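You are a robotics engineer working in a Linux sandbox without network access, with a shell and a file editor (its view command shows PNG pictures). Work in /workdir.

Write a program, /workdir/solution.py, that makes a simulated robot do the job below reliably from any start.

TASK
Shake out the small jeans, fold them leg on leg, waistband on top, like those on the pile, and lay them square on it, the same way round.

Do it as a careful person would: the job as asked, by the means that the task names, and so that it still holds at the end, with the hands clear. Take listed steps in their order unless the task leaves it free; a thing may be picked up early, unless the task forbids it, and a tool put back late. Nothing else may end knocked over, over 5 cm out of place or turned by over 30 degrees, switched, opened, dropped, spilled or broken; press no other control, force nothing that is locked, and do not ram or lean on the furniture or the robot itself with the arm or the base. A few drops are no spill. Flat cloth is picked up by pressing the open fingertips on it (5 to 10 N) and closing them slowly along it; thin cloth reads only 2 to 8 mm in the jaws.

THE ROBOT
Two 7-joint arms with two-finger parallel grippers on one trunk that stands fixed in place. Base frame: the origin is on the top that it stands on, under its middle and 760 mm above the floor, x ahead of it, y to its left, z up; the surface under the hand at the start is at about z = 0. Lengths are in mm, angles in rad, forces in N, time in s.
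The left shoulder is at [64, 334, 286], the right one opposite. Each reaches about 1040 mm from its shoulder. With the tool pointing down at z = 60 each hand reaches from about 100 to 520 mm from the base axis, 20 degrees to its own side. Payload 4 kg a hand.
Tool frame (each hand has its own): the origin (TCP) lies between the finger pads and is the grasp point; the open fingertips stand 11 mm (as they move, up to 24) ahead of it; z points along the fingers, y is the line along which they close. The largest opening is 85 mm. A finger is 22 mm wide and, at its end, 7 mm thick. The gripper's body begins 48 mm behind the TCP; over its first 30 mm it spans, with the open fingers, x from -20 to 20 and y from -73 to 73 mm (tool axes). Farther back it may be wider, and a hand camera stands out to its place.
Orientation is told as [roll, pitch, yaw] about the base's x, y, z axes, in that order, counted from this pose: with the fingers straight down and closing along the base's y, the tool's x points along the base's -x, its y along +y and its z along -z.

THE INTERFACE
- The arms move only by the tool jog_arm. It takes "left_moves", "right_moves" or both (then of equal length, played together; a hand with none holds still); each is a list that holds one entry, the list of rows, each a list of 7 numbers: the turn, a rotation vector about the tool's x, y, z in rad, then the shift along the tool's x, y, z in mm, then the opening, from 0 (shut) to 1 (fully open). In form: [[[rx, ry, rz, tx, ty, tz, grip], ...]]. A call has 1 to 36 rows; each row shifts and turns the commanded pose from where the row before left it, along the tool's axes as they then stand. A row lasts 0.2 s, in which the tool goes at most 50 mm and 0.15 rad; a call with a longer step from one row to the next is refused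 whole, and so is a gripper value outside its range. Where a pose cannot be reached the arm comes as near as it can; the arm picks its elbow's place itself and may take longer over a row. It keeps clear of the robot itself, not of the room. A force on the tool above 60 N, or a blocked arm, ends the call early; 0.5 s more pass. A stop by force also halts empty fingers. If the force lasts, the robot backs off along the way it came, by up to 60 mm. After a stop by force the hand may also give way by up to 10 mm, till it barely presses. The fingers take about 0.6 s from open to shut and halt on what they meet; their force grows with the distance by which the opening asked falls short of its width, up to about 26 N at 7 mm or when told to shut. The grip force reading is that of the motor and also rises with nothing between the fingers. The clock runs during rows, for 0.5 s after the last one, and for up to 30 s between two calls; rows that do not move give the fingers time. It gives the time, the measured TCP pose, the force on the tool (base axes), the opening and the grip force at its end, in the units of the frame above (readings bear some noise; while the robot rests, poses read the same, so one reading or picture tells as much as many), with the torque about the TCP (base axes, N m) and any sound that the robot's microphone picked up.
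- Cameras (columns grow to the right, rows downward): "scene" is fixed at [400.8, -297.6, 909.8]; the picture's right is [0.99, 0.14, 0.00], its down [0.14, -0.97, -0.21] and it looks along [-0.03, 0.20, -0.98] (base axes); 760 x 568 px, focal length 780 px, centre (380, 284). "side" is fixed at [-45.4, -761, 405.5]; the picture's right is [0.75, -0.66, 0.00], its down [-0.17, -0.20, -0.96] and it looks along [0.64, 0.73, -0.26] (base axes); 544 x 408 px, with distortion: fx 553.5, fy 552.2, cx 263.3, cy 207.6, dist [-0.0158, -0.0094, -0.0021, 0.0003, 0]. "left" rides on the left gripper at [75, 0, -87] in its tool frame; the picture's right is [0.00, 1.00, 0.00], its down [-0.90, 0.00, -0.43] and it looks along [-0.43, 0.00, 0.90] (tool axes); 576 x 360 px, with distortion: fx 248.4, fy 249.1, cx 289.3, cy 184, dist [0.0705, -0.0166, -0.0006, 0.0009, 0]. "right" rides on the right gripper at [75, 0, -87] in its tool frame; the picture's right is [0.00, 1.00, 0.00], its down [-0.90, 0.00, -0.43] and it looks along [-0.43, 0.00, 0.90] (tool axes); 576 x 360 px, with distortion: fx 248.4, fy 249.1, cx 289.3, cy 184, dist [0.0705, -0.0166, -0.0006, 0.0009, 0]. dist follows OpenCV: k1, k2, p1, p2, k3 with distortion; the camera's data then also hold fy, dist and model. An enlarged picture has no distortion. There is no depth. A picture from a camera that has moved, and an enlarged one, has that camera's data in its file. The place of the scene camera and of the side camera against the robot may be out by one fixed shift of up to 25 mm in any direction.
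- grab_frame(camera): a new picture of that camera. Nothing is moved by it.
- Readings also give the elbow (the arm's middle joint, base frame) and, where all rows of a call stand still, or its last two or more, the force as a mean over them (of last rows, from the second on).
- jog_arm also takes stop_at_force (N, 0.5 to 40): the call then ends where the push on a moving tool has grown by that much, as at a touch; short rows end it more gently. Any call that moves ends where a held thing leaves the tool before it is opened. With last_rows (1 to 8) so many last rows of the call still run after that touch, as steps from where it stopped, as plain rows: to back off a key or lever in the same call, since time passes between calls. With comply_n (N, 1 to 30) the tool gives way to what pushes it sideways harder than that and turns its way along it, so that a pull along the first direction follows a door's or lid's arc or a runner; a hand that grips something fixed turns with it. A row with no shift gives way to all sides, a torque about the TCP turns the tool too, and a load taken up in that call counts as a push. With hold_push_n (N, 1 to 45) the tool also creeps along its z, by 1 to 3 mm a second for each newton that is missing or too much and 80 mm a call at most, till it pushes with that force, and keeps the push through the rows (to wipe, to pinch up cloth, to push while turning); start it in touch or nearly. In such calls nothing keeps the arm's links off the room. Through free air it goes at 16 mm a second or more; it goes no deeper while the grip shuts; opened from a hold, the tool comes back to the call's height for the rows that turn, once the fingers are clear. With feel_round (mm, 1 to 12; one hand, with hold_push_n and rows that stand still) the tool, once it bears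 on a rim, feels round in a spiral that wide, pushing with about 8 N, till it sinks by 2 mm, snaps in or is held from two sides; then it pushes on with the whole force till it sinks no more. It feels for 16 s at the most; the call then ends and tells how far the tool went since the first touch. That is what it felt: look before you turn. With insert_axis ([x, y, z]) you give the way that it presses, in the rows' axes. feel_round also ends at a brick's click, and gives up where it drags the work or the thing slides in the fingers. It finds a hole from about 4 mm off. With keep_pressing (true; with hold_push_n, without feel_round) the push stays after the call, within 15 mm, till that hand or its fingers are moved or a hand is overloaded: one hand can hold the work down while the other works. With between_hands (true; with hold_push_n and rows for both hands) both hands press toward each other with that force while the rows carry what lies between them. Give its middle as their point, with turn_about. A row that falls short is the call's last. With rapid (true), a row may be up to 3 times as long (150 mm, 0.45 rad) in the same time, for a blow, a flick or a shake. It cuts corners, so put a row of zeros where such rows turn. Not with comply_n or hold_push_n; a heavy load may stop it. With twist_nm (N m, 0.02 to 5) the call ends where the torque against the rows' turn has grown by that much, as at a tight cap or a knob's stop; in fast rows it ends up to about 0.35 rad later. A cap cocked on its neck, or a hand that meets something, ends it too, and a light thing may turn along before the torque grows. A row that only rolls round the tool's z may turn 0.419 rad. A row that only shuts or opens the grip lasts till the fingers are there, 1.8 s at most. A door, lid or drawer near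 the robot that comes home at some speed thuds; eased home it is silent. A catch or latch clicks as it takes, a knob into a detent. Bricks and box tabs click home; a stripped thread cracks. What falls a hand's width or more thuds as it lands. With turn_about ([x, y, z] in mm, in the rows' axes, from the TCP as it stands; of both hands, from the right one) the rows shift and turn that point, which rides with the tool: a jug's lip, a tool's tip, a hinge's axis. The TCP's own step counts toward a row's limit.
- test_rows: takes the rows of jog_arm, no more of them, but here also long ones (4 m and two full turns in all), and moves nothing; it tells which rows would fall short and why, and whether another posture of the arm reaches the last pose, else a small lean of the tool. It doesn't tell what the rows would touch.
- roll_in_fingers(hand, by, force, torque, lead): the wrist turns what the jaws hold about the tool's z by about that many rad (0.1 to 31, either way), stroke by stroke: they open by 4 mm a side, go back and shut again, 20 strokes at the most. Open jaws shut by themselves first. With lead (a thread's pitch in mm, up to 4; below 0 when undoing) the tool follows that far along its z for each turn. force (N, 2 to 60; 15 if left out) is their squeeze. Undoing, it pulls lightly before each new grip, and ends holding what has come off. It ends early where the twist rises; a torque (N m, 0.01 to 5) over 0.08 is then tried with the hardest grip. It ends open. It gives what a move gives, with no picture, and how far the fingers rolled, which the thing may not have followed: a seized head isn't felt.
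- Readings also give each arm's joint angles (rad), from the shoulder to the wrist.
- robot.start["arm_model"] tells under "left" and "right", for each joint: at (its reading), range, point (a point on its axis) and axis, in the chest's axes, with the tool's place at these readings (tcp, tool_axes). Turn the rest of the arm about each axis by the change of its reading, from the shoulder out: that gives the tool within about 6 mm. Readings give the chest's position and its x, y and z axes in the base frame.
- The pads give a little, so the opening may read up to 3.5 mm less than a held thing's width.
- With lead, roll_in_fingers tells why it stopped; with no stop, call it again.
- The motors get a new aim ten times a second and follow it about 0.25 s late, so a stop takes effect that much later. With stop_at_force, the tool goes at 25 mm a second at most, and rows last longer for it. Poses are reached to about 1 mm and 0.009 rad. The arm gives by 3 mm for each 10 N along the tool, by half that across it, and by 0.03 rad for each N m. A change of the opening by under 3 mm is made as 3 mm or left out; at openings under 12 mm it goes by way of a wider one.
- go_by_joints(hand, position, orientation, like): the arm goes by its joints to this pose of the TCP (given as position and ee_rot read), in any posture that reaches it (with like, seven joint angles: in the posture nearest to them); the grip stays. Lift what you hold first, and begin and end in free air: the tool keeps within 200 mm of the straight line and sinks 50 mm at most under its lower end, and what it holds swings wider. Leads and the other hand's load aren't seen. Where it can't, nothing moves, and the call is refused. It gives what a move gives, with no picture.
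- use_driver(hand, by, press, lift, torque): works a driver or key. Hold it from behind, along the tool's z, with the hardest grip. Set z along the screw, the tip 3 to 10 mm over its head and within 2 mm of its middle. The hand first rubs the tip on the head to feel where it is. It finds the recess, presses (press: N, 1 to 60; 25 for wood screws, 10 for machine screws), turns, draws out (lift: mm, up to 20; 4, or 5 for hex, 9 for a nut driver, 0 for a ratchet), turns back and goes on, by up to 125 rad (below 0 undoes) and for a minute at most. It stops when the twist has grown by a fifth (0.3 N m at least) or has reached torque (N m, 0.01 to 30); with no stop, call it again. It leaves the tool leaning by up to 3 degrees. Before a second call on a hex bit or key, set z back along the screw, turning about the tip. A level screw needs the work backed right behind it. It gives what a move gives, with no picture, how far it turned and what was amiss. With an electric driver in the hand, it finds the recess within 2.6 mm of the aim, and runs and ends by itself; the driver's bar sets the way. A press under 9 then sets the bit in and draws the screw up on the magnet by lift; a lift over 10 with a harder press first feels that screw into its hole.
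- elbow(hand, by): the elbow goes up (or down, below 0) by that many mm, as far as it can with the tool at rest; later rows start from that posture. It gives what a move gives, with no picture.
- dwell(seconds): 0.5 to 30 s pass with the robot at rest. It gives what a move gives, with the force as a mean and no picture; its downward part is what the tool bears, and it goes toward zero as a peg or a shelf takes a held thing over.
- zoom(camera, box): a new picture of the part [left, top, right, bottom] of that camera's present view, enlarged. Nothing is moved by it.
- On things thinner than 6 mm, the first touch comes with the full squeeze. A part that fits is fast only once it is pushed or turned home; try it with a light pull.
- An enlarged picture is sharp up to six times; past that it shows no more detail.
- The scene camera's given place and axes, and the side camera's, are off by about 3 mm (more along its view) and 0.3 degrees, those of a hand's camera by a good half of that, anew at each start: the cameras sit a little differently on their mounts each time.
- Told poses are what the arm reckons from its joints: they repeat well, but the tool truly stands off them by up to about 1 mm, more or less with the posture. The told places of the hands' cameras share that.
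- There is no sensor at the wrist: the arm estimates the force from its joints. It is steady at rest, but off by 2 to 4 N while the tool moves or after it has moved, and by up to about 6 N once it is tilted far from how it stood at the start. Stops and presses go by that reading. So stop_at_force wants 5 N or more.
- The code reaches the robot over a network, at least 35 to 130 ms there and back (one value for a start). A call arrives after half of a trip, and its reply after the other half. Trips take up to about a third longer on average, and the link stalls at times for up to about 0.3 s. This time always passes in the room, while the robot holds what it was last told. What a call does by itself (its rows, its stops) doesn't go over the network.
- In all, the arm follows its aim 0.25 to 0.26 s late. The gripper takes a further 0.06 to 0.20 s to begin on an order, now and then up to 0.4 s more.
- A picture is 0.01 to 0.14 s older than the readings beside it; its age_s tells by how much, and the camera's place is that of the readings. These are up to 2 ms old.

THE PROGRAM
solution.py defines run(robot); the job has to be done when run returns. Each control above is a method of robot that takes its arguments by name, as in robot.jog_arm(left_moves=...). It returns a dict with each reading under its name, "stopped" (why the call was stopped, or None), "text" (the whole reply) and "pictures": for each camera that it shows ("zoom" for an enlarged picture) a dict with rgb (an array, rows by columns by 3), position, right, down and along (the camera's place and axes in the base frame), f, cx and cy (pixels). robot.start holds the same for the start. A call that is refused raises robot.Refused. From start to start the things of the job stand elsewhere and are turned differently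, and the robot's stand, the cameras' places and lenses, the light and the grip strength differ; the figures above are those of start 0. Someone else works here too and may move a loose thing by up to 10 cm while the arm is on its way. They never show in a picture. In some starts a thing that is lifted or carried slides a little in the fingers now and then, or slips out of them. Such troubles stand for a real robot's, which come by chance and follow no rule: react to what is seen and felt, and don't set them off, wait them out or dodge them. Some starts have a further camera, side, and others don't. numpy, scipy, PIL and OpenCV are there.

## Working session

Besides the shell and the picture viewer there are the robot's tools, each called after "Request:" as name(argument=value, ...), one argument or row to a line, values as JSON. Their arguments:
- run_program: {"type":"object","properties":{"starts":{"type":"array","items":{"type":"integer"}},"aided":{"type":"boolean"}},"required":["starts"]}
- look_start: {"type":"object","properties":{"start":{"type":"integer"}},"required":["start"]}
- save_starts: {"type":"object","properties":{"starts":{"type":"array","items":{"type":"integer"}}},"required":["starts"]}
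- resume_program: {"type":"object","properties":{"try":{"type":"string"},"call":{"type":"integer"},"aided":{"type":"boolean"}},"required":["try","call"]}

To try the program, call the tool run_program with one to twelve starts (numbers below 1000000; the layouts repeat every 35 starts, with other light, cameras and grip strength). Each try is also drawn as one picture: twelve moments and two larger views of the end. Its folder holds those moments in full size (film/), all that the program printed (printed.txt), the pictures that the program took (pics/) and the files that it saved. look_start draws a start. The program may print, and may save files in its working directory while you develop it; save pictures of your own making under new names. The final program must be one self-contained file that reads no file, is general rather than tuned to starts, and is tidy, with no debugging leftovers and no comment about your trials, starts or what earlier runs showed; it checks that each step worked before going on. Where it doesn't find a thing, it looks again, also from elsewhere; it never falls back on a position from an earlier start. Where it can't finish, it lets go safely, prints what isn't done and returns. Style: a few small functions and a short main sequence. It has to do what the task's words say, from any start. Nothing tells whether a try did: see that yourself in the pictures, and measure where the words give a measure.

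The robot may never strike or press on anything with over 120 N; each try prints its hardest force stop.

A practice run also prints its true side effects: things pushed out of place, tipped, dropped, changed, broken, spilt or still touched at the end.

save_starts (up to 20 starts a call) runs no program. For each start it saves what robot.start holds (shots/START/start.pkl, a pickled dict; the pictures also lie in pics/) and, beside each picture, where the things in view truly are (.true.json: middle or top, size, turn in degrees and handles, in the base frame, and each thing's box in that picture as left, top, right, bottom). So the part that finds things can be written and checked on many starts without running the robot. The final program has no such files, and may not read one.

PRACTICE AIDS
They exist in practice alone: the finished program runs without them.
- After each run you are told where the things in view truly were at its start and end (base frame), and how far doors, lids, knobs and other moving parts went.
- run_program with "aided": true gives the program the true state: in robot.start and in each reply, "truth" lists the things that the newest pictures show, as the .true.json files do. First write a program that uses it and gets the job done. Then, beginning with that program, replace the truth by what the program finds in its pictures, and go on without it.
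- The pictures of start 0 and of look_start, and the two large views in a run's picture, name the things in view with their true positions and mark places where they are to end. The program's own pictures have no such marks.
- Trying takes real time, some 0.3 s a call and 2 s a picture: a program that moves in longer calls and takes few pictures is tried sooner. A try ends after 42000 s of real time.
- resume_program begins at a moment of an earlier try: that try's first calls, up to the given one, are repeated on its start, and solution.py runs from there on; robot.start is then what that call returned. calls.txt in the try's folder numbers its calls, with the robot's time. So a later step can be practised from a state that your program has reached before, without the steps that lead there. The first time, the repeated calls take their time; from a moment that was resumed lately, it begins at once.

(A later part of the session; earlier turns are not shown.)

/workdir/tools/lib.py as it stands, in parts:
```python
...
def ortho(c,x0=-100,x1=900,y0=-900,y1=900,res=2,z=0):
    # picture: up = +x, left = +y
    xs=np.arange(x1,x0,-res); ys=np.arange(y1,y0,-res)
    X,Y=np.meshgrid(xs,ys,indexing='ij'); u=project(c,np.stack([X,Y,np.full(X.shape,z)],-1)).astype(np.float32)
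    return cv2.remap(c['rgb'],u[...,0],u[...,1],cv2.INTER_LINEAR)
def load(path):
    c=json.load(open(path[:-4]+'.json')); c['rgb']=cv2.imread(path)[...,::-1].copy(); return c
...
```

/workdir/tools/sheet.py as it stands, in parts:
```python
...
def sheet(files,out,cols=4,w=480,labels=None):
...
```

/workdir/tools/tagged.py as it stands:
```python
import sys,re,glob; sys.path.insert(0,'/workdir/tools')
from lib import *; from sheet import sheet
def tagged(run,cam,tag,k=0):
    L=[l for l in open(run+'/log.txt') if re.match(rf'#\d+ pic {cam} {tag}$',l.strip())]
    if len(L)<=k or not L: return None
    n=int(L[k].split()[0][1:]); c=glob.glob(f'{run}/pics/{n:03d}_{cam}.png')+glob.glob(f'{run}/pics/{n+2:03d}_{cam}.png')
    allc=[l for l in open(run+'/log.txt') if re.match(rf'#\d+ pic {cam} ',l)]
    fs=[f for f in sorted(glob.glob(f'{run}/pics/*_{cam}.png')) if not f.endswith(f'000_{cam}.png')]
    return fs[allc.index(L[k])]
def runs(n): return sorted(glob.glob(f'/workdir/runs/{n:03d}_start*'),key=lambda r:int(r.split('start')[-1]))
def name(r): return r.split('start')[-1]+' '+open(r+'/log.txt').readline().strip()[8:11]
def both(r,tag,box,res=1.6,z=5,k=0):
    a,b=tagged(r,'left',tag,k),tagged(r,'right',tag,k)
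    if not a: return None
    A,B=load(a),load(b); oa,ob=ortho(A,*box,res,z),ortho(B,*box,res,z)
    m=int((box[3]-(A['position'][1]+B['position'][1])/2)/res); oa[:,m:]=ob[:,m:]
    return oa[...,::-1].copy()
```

View /workdir/viz/a.png

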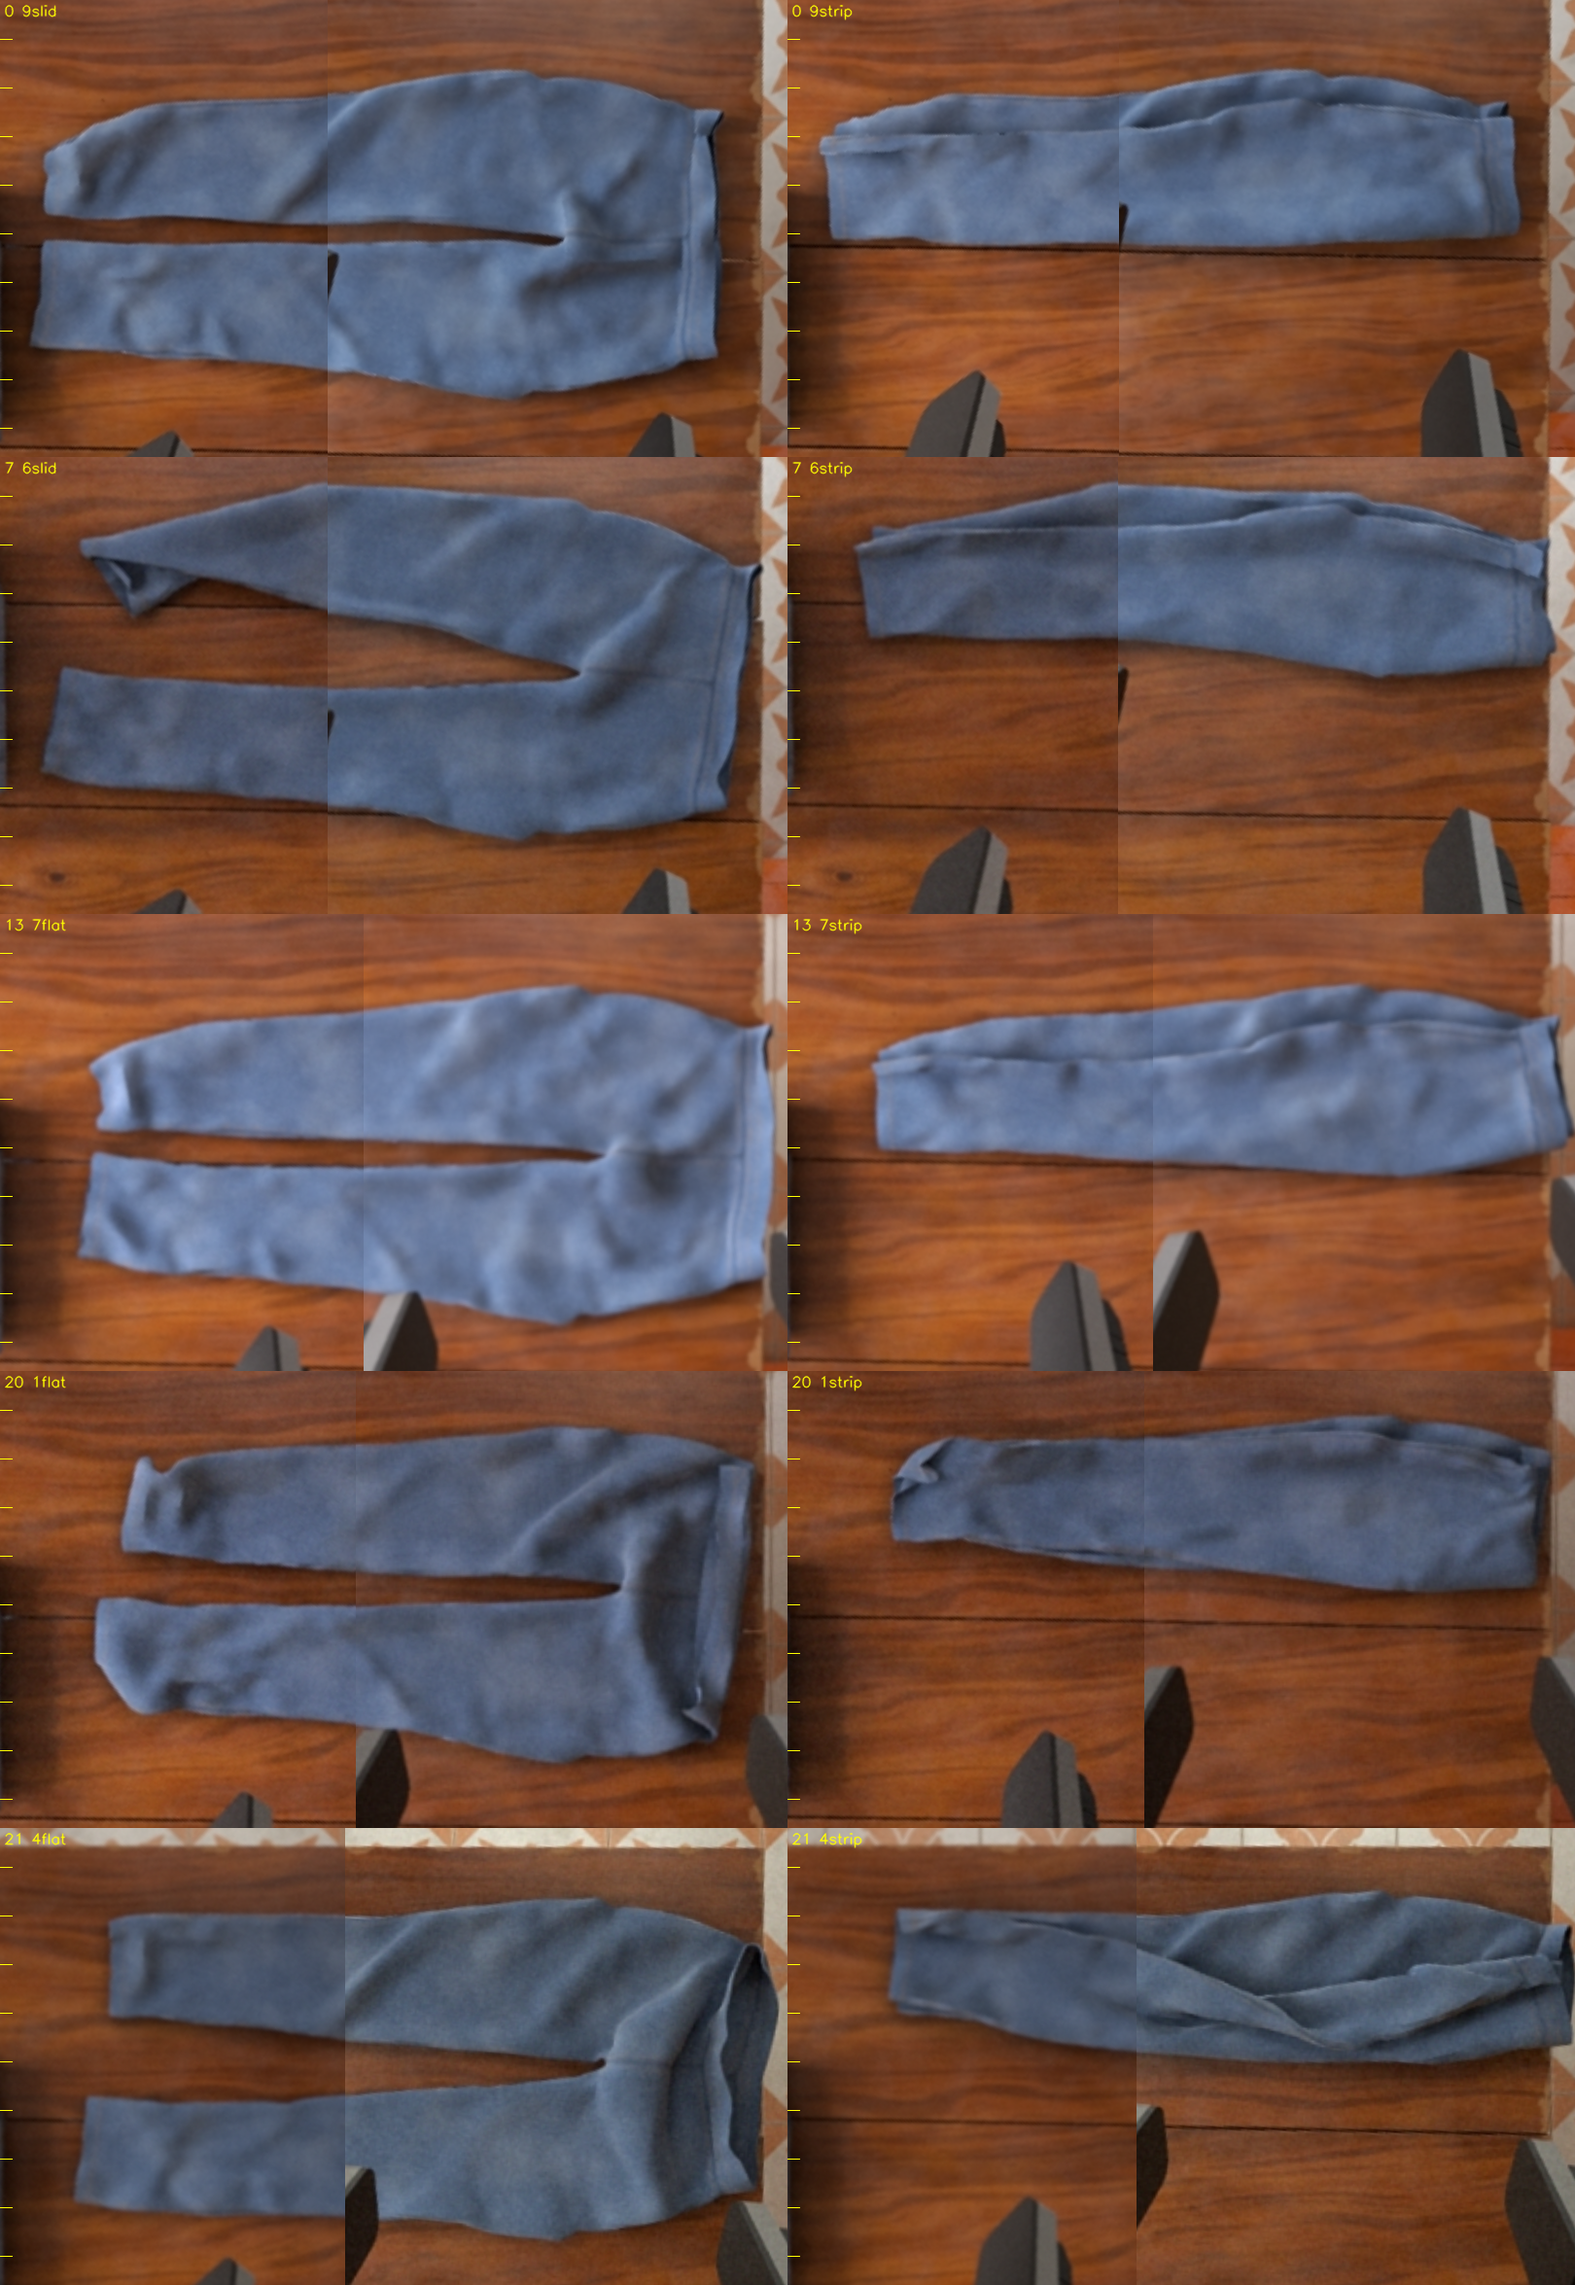

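```bash
cd /workdir; for s in 7 13 20 21; do echo == $s; grep -A14 "^strip" runs/009_start$s/log.txt | grep -v " pic " | sed 's/q\[[^]]*\]//g' | cut -c1-250; done; cat > /tmp/a.py <<'E'
import sys; sys.path.insert(0,'/workdir/tools')
from tagged import *
ims=[];labs=[]
for s in (0,7,13,21):
    r=f'/workdir/runs/009_start{s}'
    for cam,tag in (('left','over pile'),('right','over pile'),('scene','over pile')):
        f=tagged(r,cam,tag) or tagged(r,cam,'failed')
        if f: ims.append(f); labs.append(f'{s} {cam} {tag}')
sheet(ims,'viz/a.png',3,520,labs)
E
python3 /tmp/a.py
```

```text
== 7
strip [487.8,-713.8] 131.9 [507.6,11.3] 120.4 720.8
#71 [149.7/4756] over s0 l:[502,-23,133] w50.0 F[0,-1,1] L[0,0]  r:[494,-679,132] w50.8 F[1,2,-2] L[0,0]  
#72 [151.0/4774] down s0 l:[503,-24,31] w50.0 F[1,-1,1] L[0,0]  r:[492,-678,30] w50.8 F[1,0,-2] L[0,0]  
#73 [152.3/4819] press s0 l:[503,-24,26] w50.0 F[-1,0,5] L[0,0]  r:[492,-679,26] w50.8 F[0,3,7] L[0,0]  
#74 [159.9/5114] close s0 l:[503,-30,28] w8.5 F[-1,-6,8] L[1,-1]  r:[495,-674,30] w8.8 F[1,8,8] L[0,1]  
#75 [163.4/5183] raise s0 l:[519,-217,354] w7.5 F[1,-2,0] L[13,-16]  r:[478,-501,433] w8.0 F[2,1,-2] L[0,0]  
#76 [167.6/5261] carry s1 l:[292,184,337] w2.8 F[0,0,-1] L[2,-2]  r:[572,163,416] w7.5 F[1,2,-4] L[19,19]  
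#77 [169.2/5298] wait s1 l:[292,184,337] w2.8 F[0,0,-1] L[2,-2]  r:[572,163,416] w7.5 F[1,2,-4] L[19,19]  
    T {'centre': [514,131,182],'top_z': 433,'own_corners': [[251,198,313],[563,-166,2],[603,227,407],[561,205,432]],'lies_open': 0.37,'neck': [615,138,387]}
#82 [171.9/5372] lower s0 l:[300,184,214] w2.8 F[0,-2,2] L[2,-2]  r:[600,165,287] w7.5 F[0,0,-3] L[19,19]  
== 13
strip [464.2,-478.4] 142.4 [446.9,251.5] 110.9 726.9
#65 [152.4/4826] over s0 l:[444,216,132] w50.0 F[1,-1,-1] L[0,0]  r:[466,-444,133] w50.0 F[0,1,0] L[0,0]  
#66 [154.4/4863] down s0 l:[445,216,30] w50.0 F[0,-1,0] L[0,0]  r:[467,-444,31] w50.0 F[-1,0,1] L[0,0]  
#67 [155.8/4912] press s0 l:[445,216,27] w50.4 F[-1,-2,7] L[0,-1]  r:[467,-444,26] w50.0 F[-1,1,6] L[0,0]  
#68 [164.3/5176] close s0 l:[446,212,31] w8.0 F[1,-6,8] L[0,-1]  r:[468,-440,30] w9.9 F[-2,4,8] L[0,0]  
#69 [167.7/5230] raise s0 l:[466,23,362] w7.1 F[0,-1,-2] L[0,0]  r:[445,-262,435] w8.4 F[-1,0,-2] L[0,0]  
#70 [172.2/5305] carry s1 l:[191,433,343] w4.8 F[1,-1,-3] L[0,0]  r:[476,412,416] w8.0 F[-1,3,-3] L[24,42]  
#71 [174.6/5343] wait s1 l:[191,433,343] w4.8 F[1,-1,-3] L[0,0]  r:[475,413,416] w8.0 F[-1,2,-3] L[24,42]  
    T {'centre': [414,367,162],'top_z': 443,'own_corners': [[164,456,332],[499,152,4],[605,411,254],[468,452,439]],'lies_open': 0.37,'neck': [533,418,366]}
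#76 [176.7/5412] lower s0 l:[200,434,220] w4.8 F[1,0,0] L[0,0]  r:[500,414,286] w8.0 F[-1,2,-1] L[24,42]  
== 20
strip [492.5,-508.5] 148.3 [521.2,171.2] 111.2 679.0
#65 [137.7/4619] over s0 l:[518,138,133] w50.2 F[1,1,-1] L[0,0]  r:[497,-475,131] w50.2 F[0,-2,0] L[0,0]  
#66 [138.9/4634] down s0 l:[517,136,31] w50.5 F[0,2,2] L[0,0]  r:[496,-474,31] w50.5 F[0,-3,2] L[0,0]  
#67 [140.3/4692] press s0 l:[518,135,29] w50.8 F[0,2,7] L[0,0]  r:[497,-474,28] w50.5 F[0,-1,5] L[0,0]  
#68 [141.9/4772] close s0 l:[518,131,32] w28.7 F[0,2,3] L[0,-1]  r:[497,-472,30] w37.6 F[0,0,1] L[1,1]  stopped in row 3 (right hand): the held thing left the tool; the commanded pose is now the
^^^^^^^^^^^^^^^^^^^^^^^^^^^
  File "/workdir/tools/steps.py",line 79,in deposit
    pinch(a,{'right':(waist,-u,0,(-1,)),'left':(hem,u,0,(1,))},g,z=8)
    ~~~~~^^^^^^^^^^^^^^^^^^^^^^^^^^^^^^^^^^^^^^^^^^^^^^^^^^^^^^^^^^^^
  File "/workdir/tools/steps.py",line 34,in pinch
    a.play(paths,'close',hold_push_n=g.push)
    ~~~~~~^^^^^^^^^^^^^^^^^^^^^^^^^^^^^^^^^^
  File "/workdir/tools/core.py",line 225,in play
    raise Trouble(self.now['stopped'] or 'a pose is out of reach')
core.Trouble: stopped in row 3 (right hand): the held thing left the tool; the commanded pose is now the measured one
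== 21
strip [477.7,-586.2] 126.7 [506.7,130.5] 111.8 713.8
#64 [137.1/4378] over s0 l:[501,89,130] w64.0 F[0,-1,0] L[0,0]  r:[483,-544,129] w64.4 F[2,0,0] L[0,0]  
#65 [138.3/4391] down s0 l:[501,89,28] w64.0 F[-1,-1,0] L[0,0]  r:[484,-545,28] w64.4 F[2,0,0] L[0,0]  
#66 [139.7/4440] press s0 l:[501,87,22] w64.4 F[-2,-1,6] L[0,-1]  r:[484,-545,24] w65.2 F[2,0,8] L[0,0]  
#67 [143.6/4606] close s0 l:[502,80,30] w8.0 F[-2,-11,8] L[0,-1]  r:[487,-540,34] w8.8 F[4,5,9] L[0,0]  
#68 [147.0/4752] raise s0 l:[512,-97,335] w6.4 F[-2,-1,-2] L[3,-3]  r:[469,-376,424] w7.6 F[3,-2,-3] L[0,0]  
#69 [151.9/4941] carry s1 l:[144,334,323] w6.4 F[-1,-1,-2] L[-8,-1]  r:[424,314,405] w7.6 F[3,-3,-4] L[15,26]  
#70 [153.5/5000] wait s1 l:[144,334,323] w6.4 F[-1,0,-1] L[-8,-1]  r:[424,314,405] w7.6 F[3,-2,-4] L[15,26]  
    T {'centre': [295,335,217],'top_z': 422,'own_corners': [[129,365,338],[115,347,315],[442,361,413],[419,320,414]],'lies_open': 0.24,'neck': [459,284,378]}
#75 [155.7/5077] lower s1 l:[147,334,244] w6.4 F[-1,-1,-2] L[-15,-1]  r:[438,312,319] w7.6 F[3,-4,-4] L[15,26]   !!left hand out of reach,approached as far as the arm can:row 4 (row 4: the arm would meet the robot's body; short by 8.0 mm and 0.0 rad)
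 in deposit
```

View /workdir/viz/a.png

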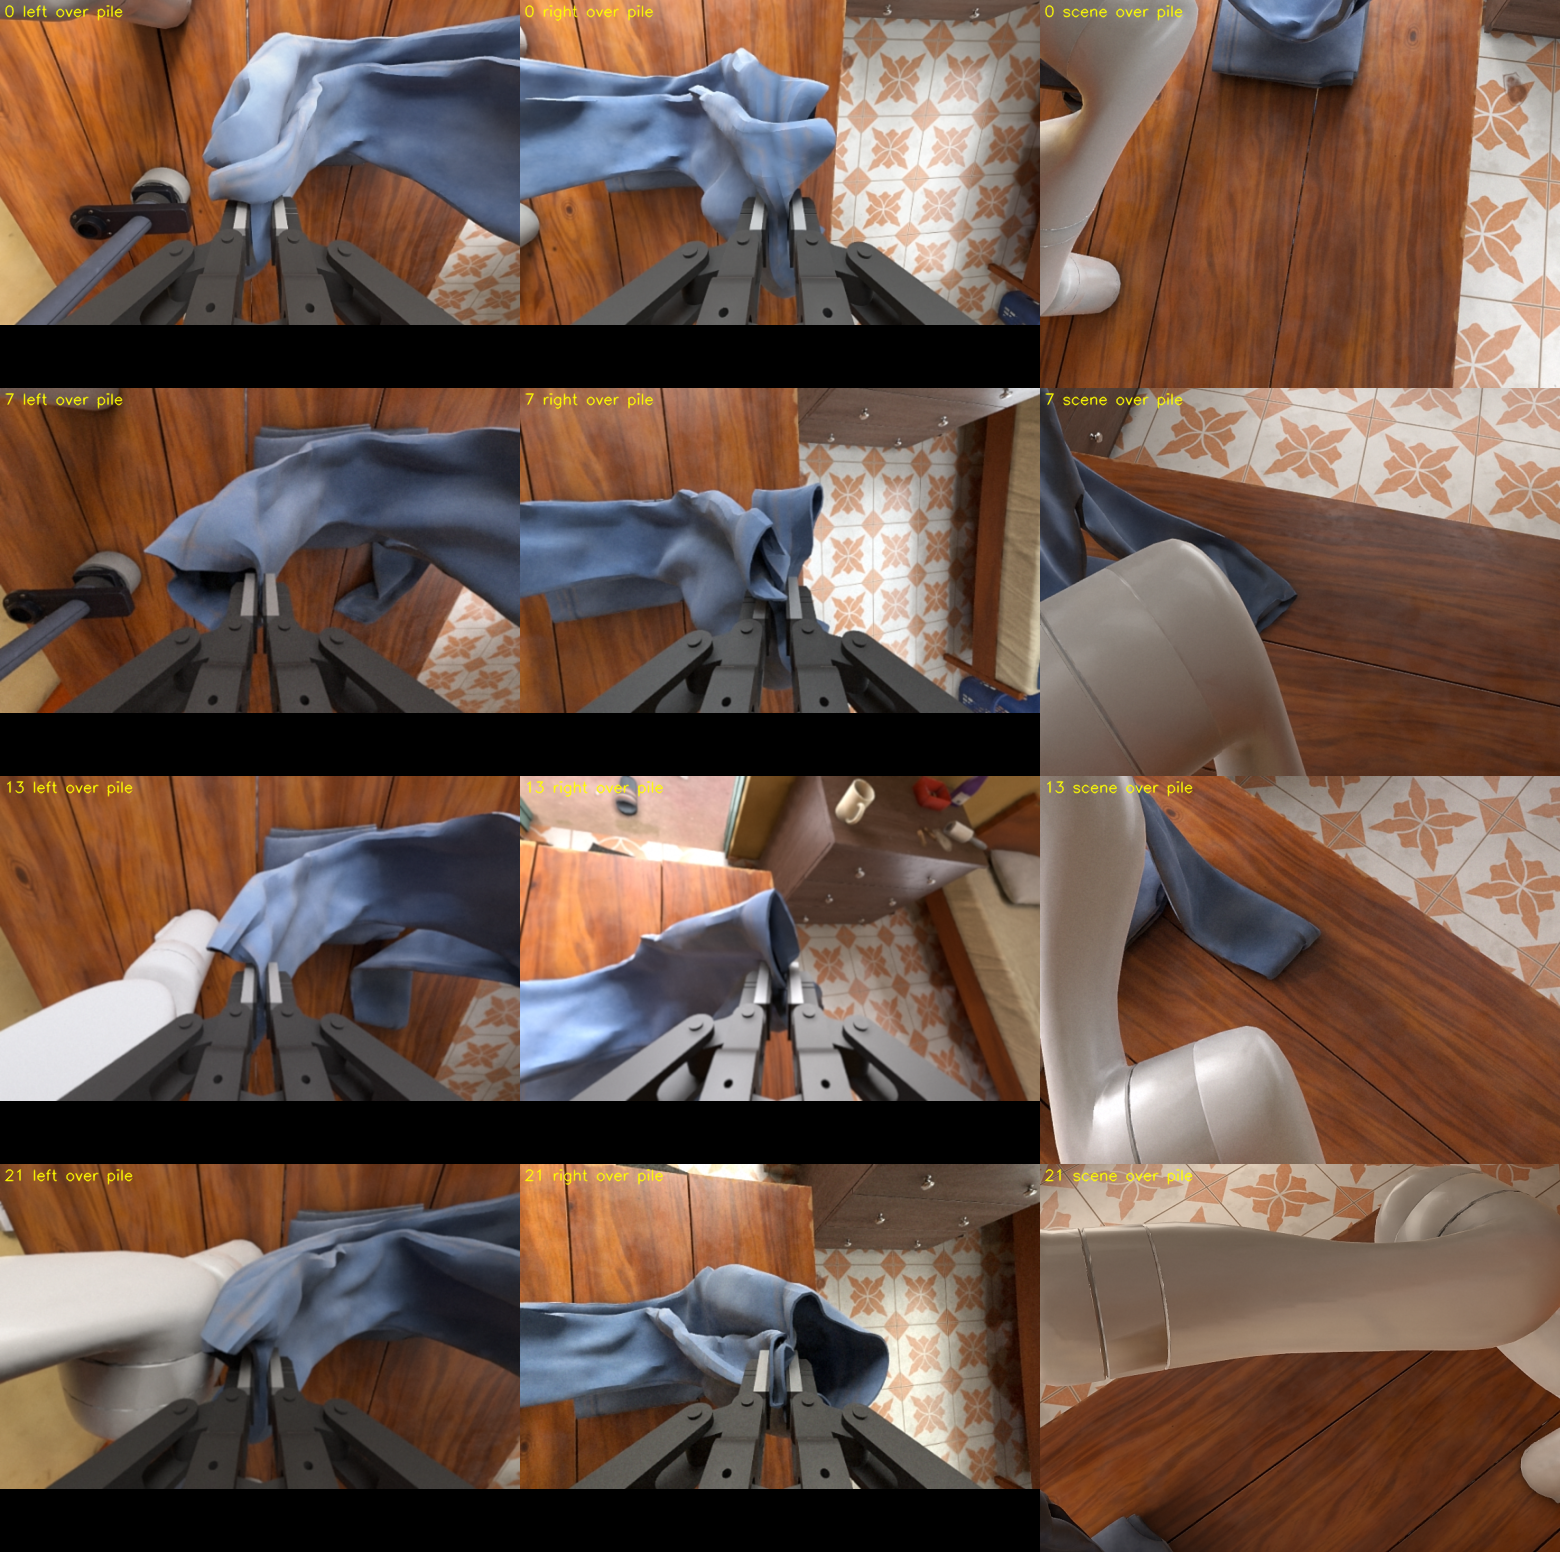

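```bash
cd /workdir; cat > /tmp/a.py <<'E'
import sys; sys.path.insert(0,'/workdir/tools')
from tagged import *
ims=[]
r='/workdir/runs/009_start0'; px,py=325,164
for f,z in ((tagged(r,'left','heap'),50),(tagged(r,'left','end'),75),(sorted(glob.glob(r+'/pics/*_zoom.png'))[-1],75)):
    A=load(f); print(A['position'],A['rgb'].shape)
    o=ortho(A,px-190,px+190,py-160,py+160,.6,z)[...,::-1].copy()
    cv2.rectangle(o,(int((160-99.5)/.6),int((190-132)/.6)),(int((160+99.5)/.6),int((190+132)/.6)),(0,255,255),1)
    ims.append(o)
cv2.imwrite('viz/a.png',np.hstack(ims))
print(open('shots/0/pics/000_scene.true.json').read()[:1500])
E
python3 /tmp/a.py; ls shots | wc -l
```

```text
[373.4, 169.6, 510.9] (360, 576, 3)
[319.4, 188.1, 439.4] (360, 576, 3)
[319.3, 188.1, 439.4] (358, 576, 3)
{"time_s": 0.0, "things": [{"name": "small blue jeans", "centre": [517.0, -310.0, 27.0], "corners": [[404.0, -388.0, 8.0], [563.0, -490.0, 8.0], [582.0, -196.0, 46.0], [490.0, -131.0, 9.0]], "top_z": 106.0, "own_corners": [[517.0, -466.0, 19.0], [577.0, -370.0, 24.0], [595.0, -243.0, 10.0], [518.0, -332.0, 6.0]], "lies_open": 0.26, "neck": [516.0, -269.0, 2.0], "box": [364, 299, 566, 568]}, {"name": "folded small jeans", "centre": [325.0, 164.0, 40.0], "size": [199.0, 264.0, 27.0], "yaw": 91.0, "tilt": 0, "foot_top_z": [27.0, 54.0], "box": [251, 0, 476, 123]}, {"name": "folded small jeans", "centre": [332.0, 168.0, 13.0], "size": [199.0, 264.0, 27.0], "yaw": 89.0, "tilt": 0, "foot_top_z": [-1.0, 28.0], "box": [274, 0, 482, 129]}]}
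38
```

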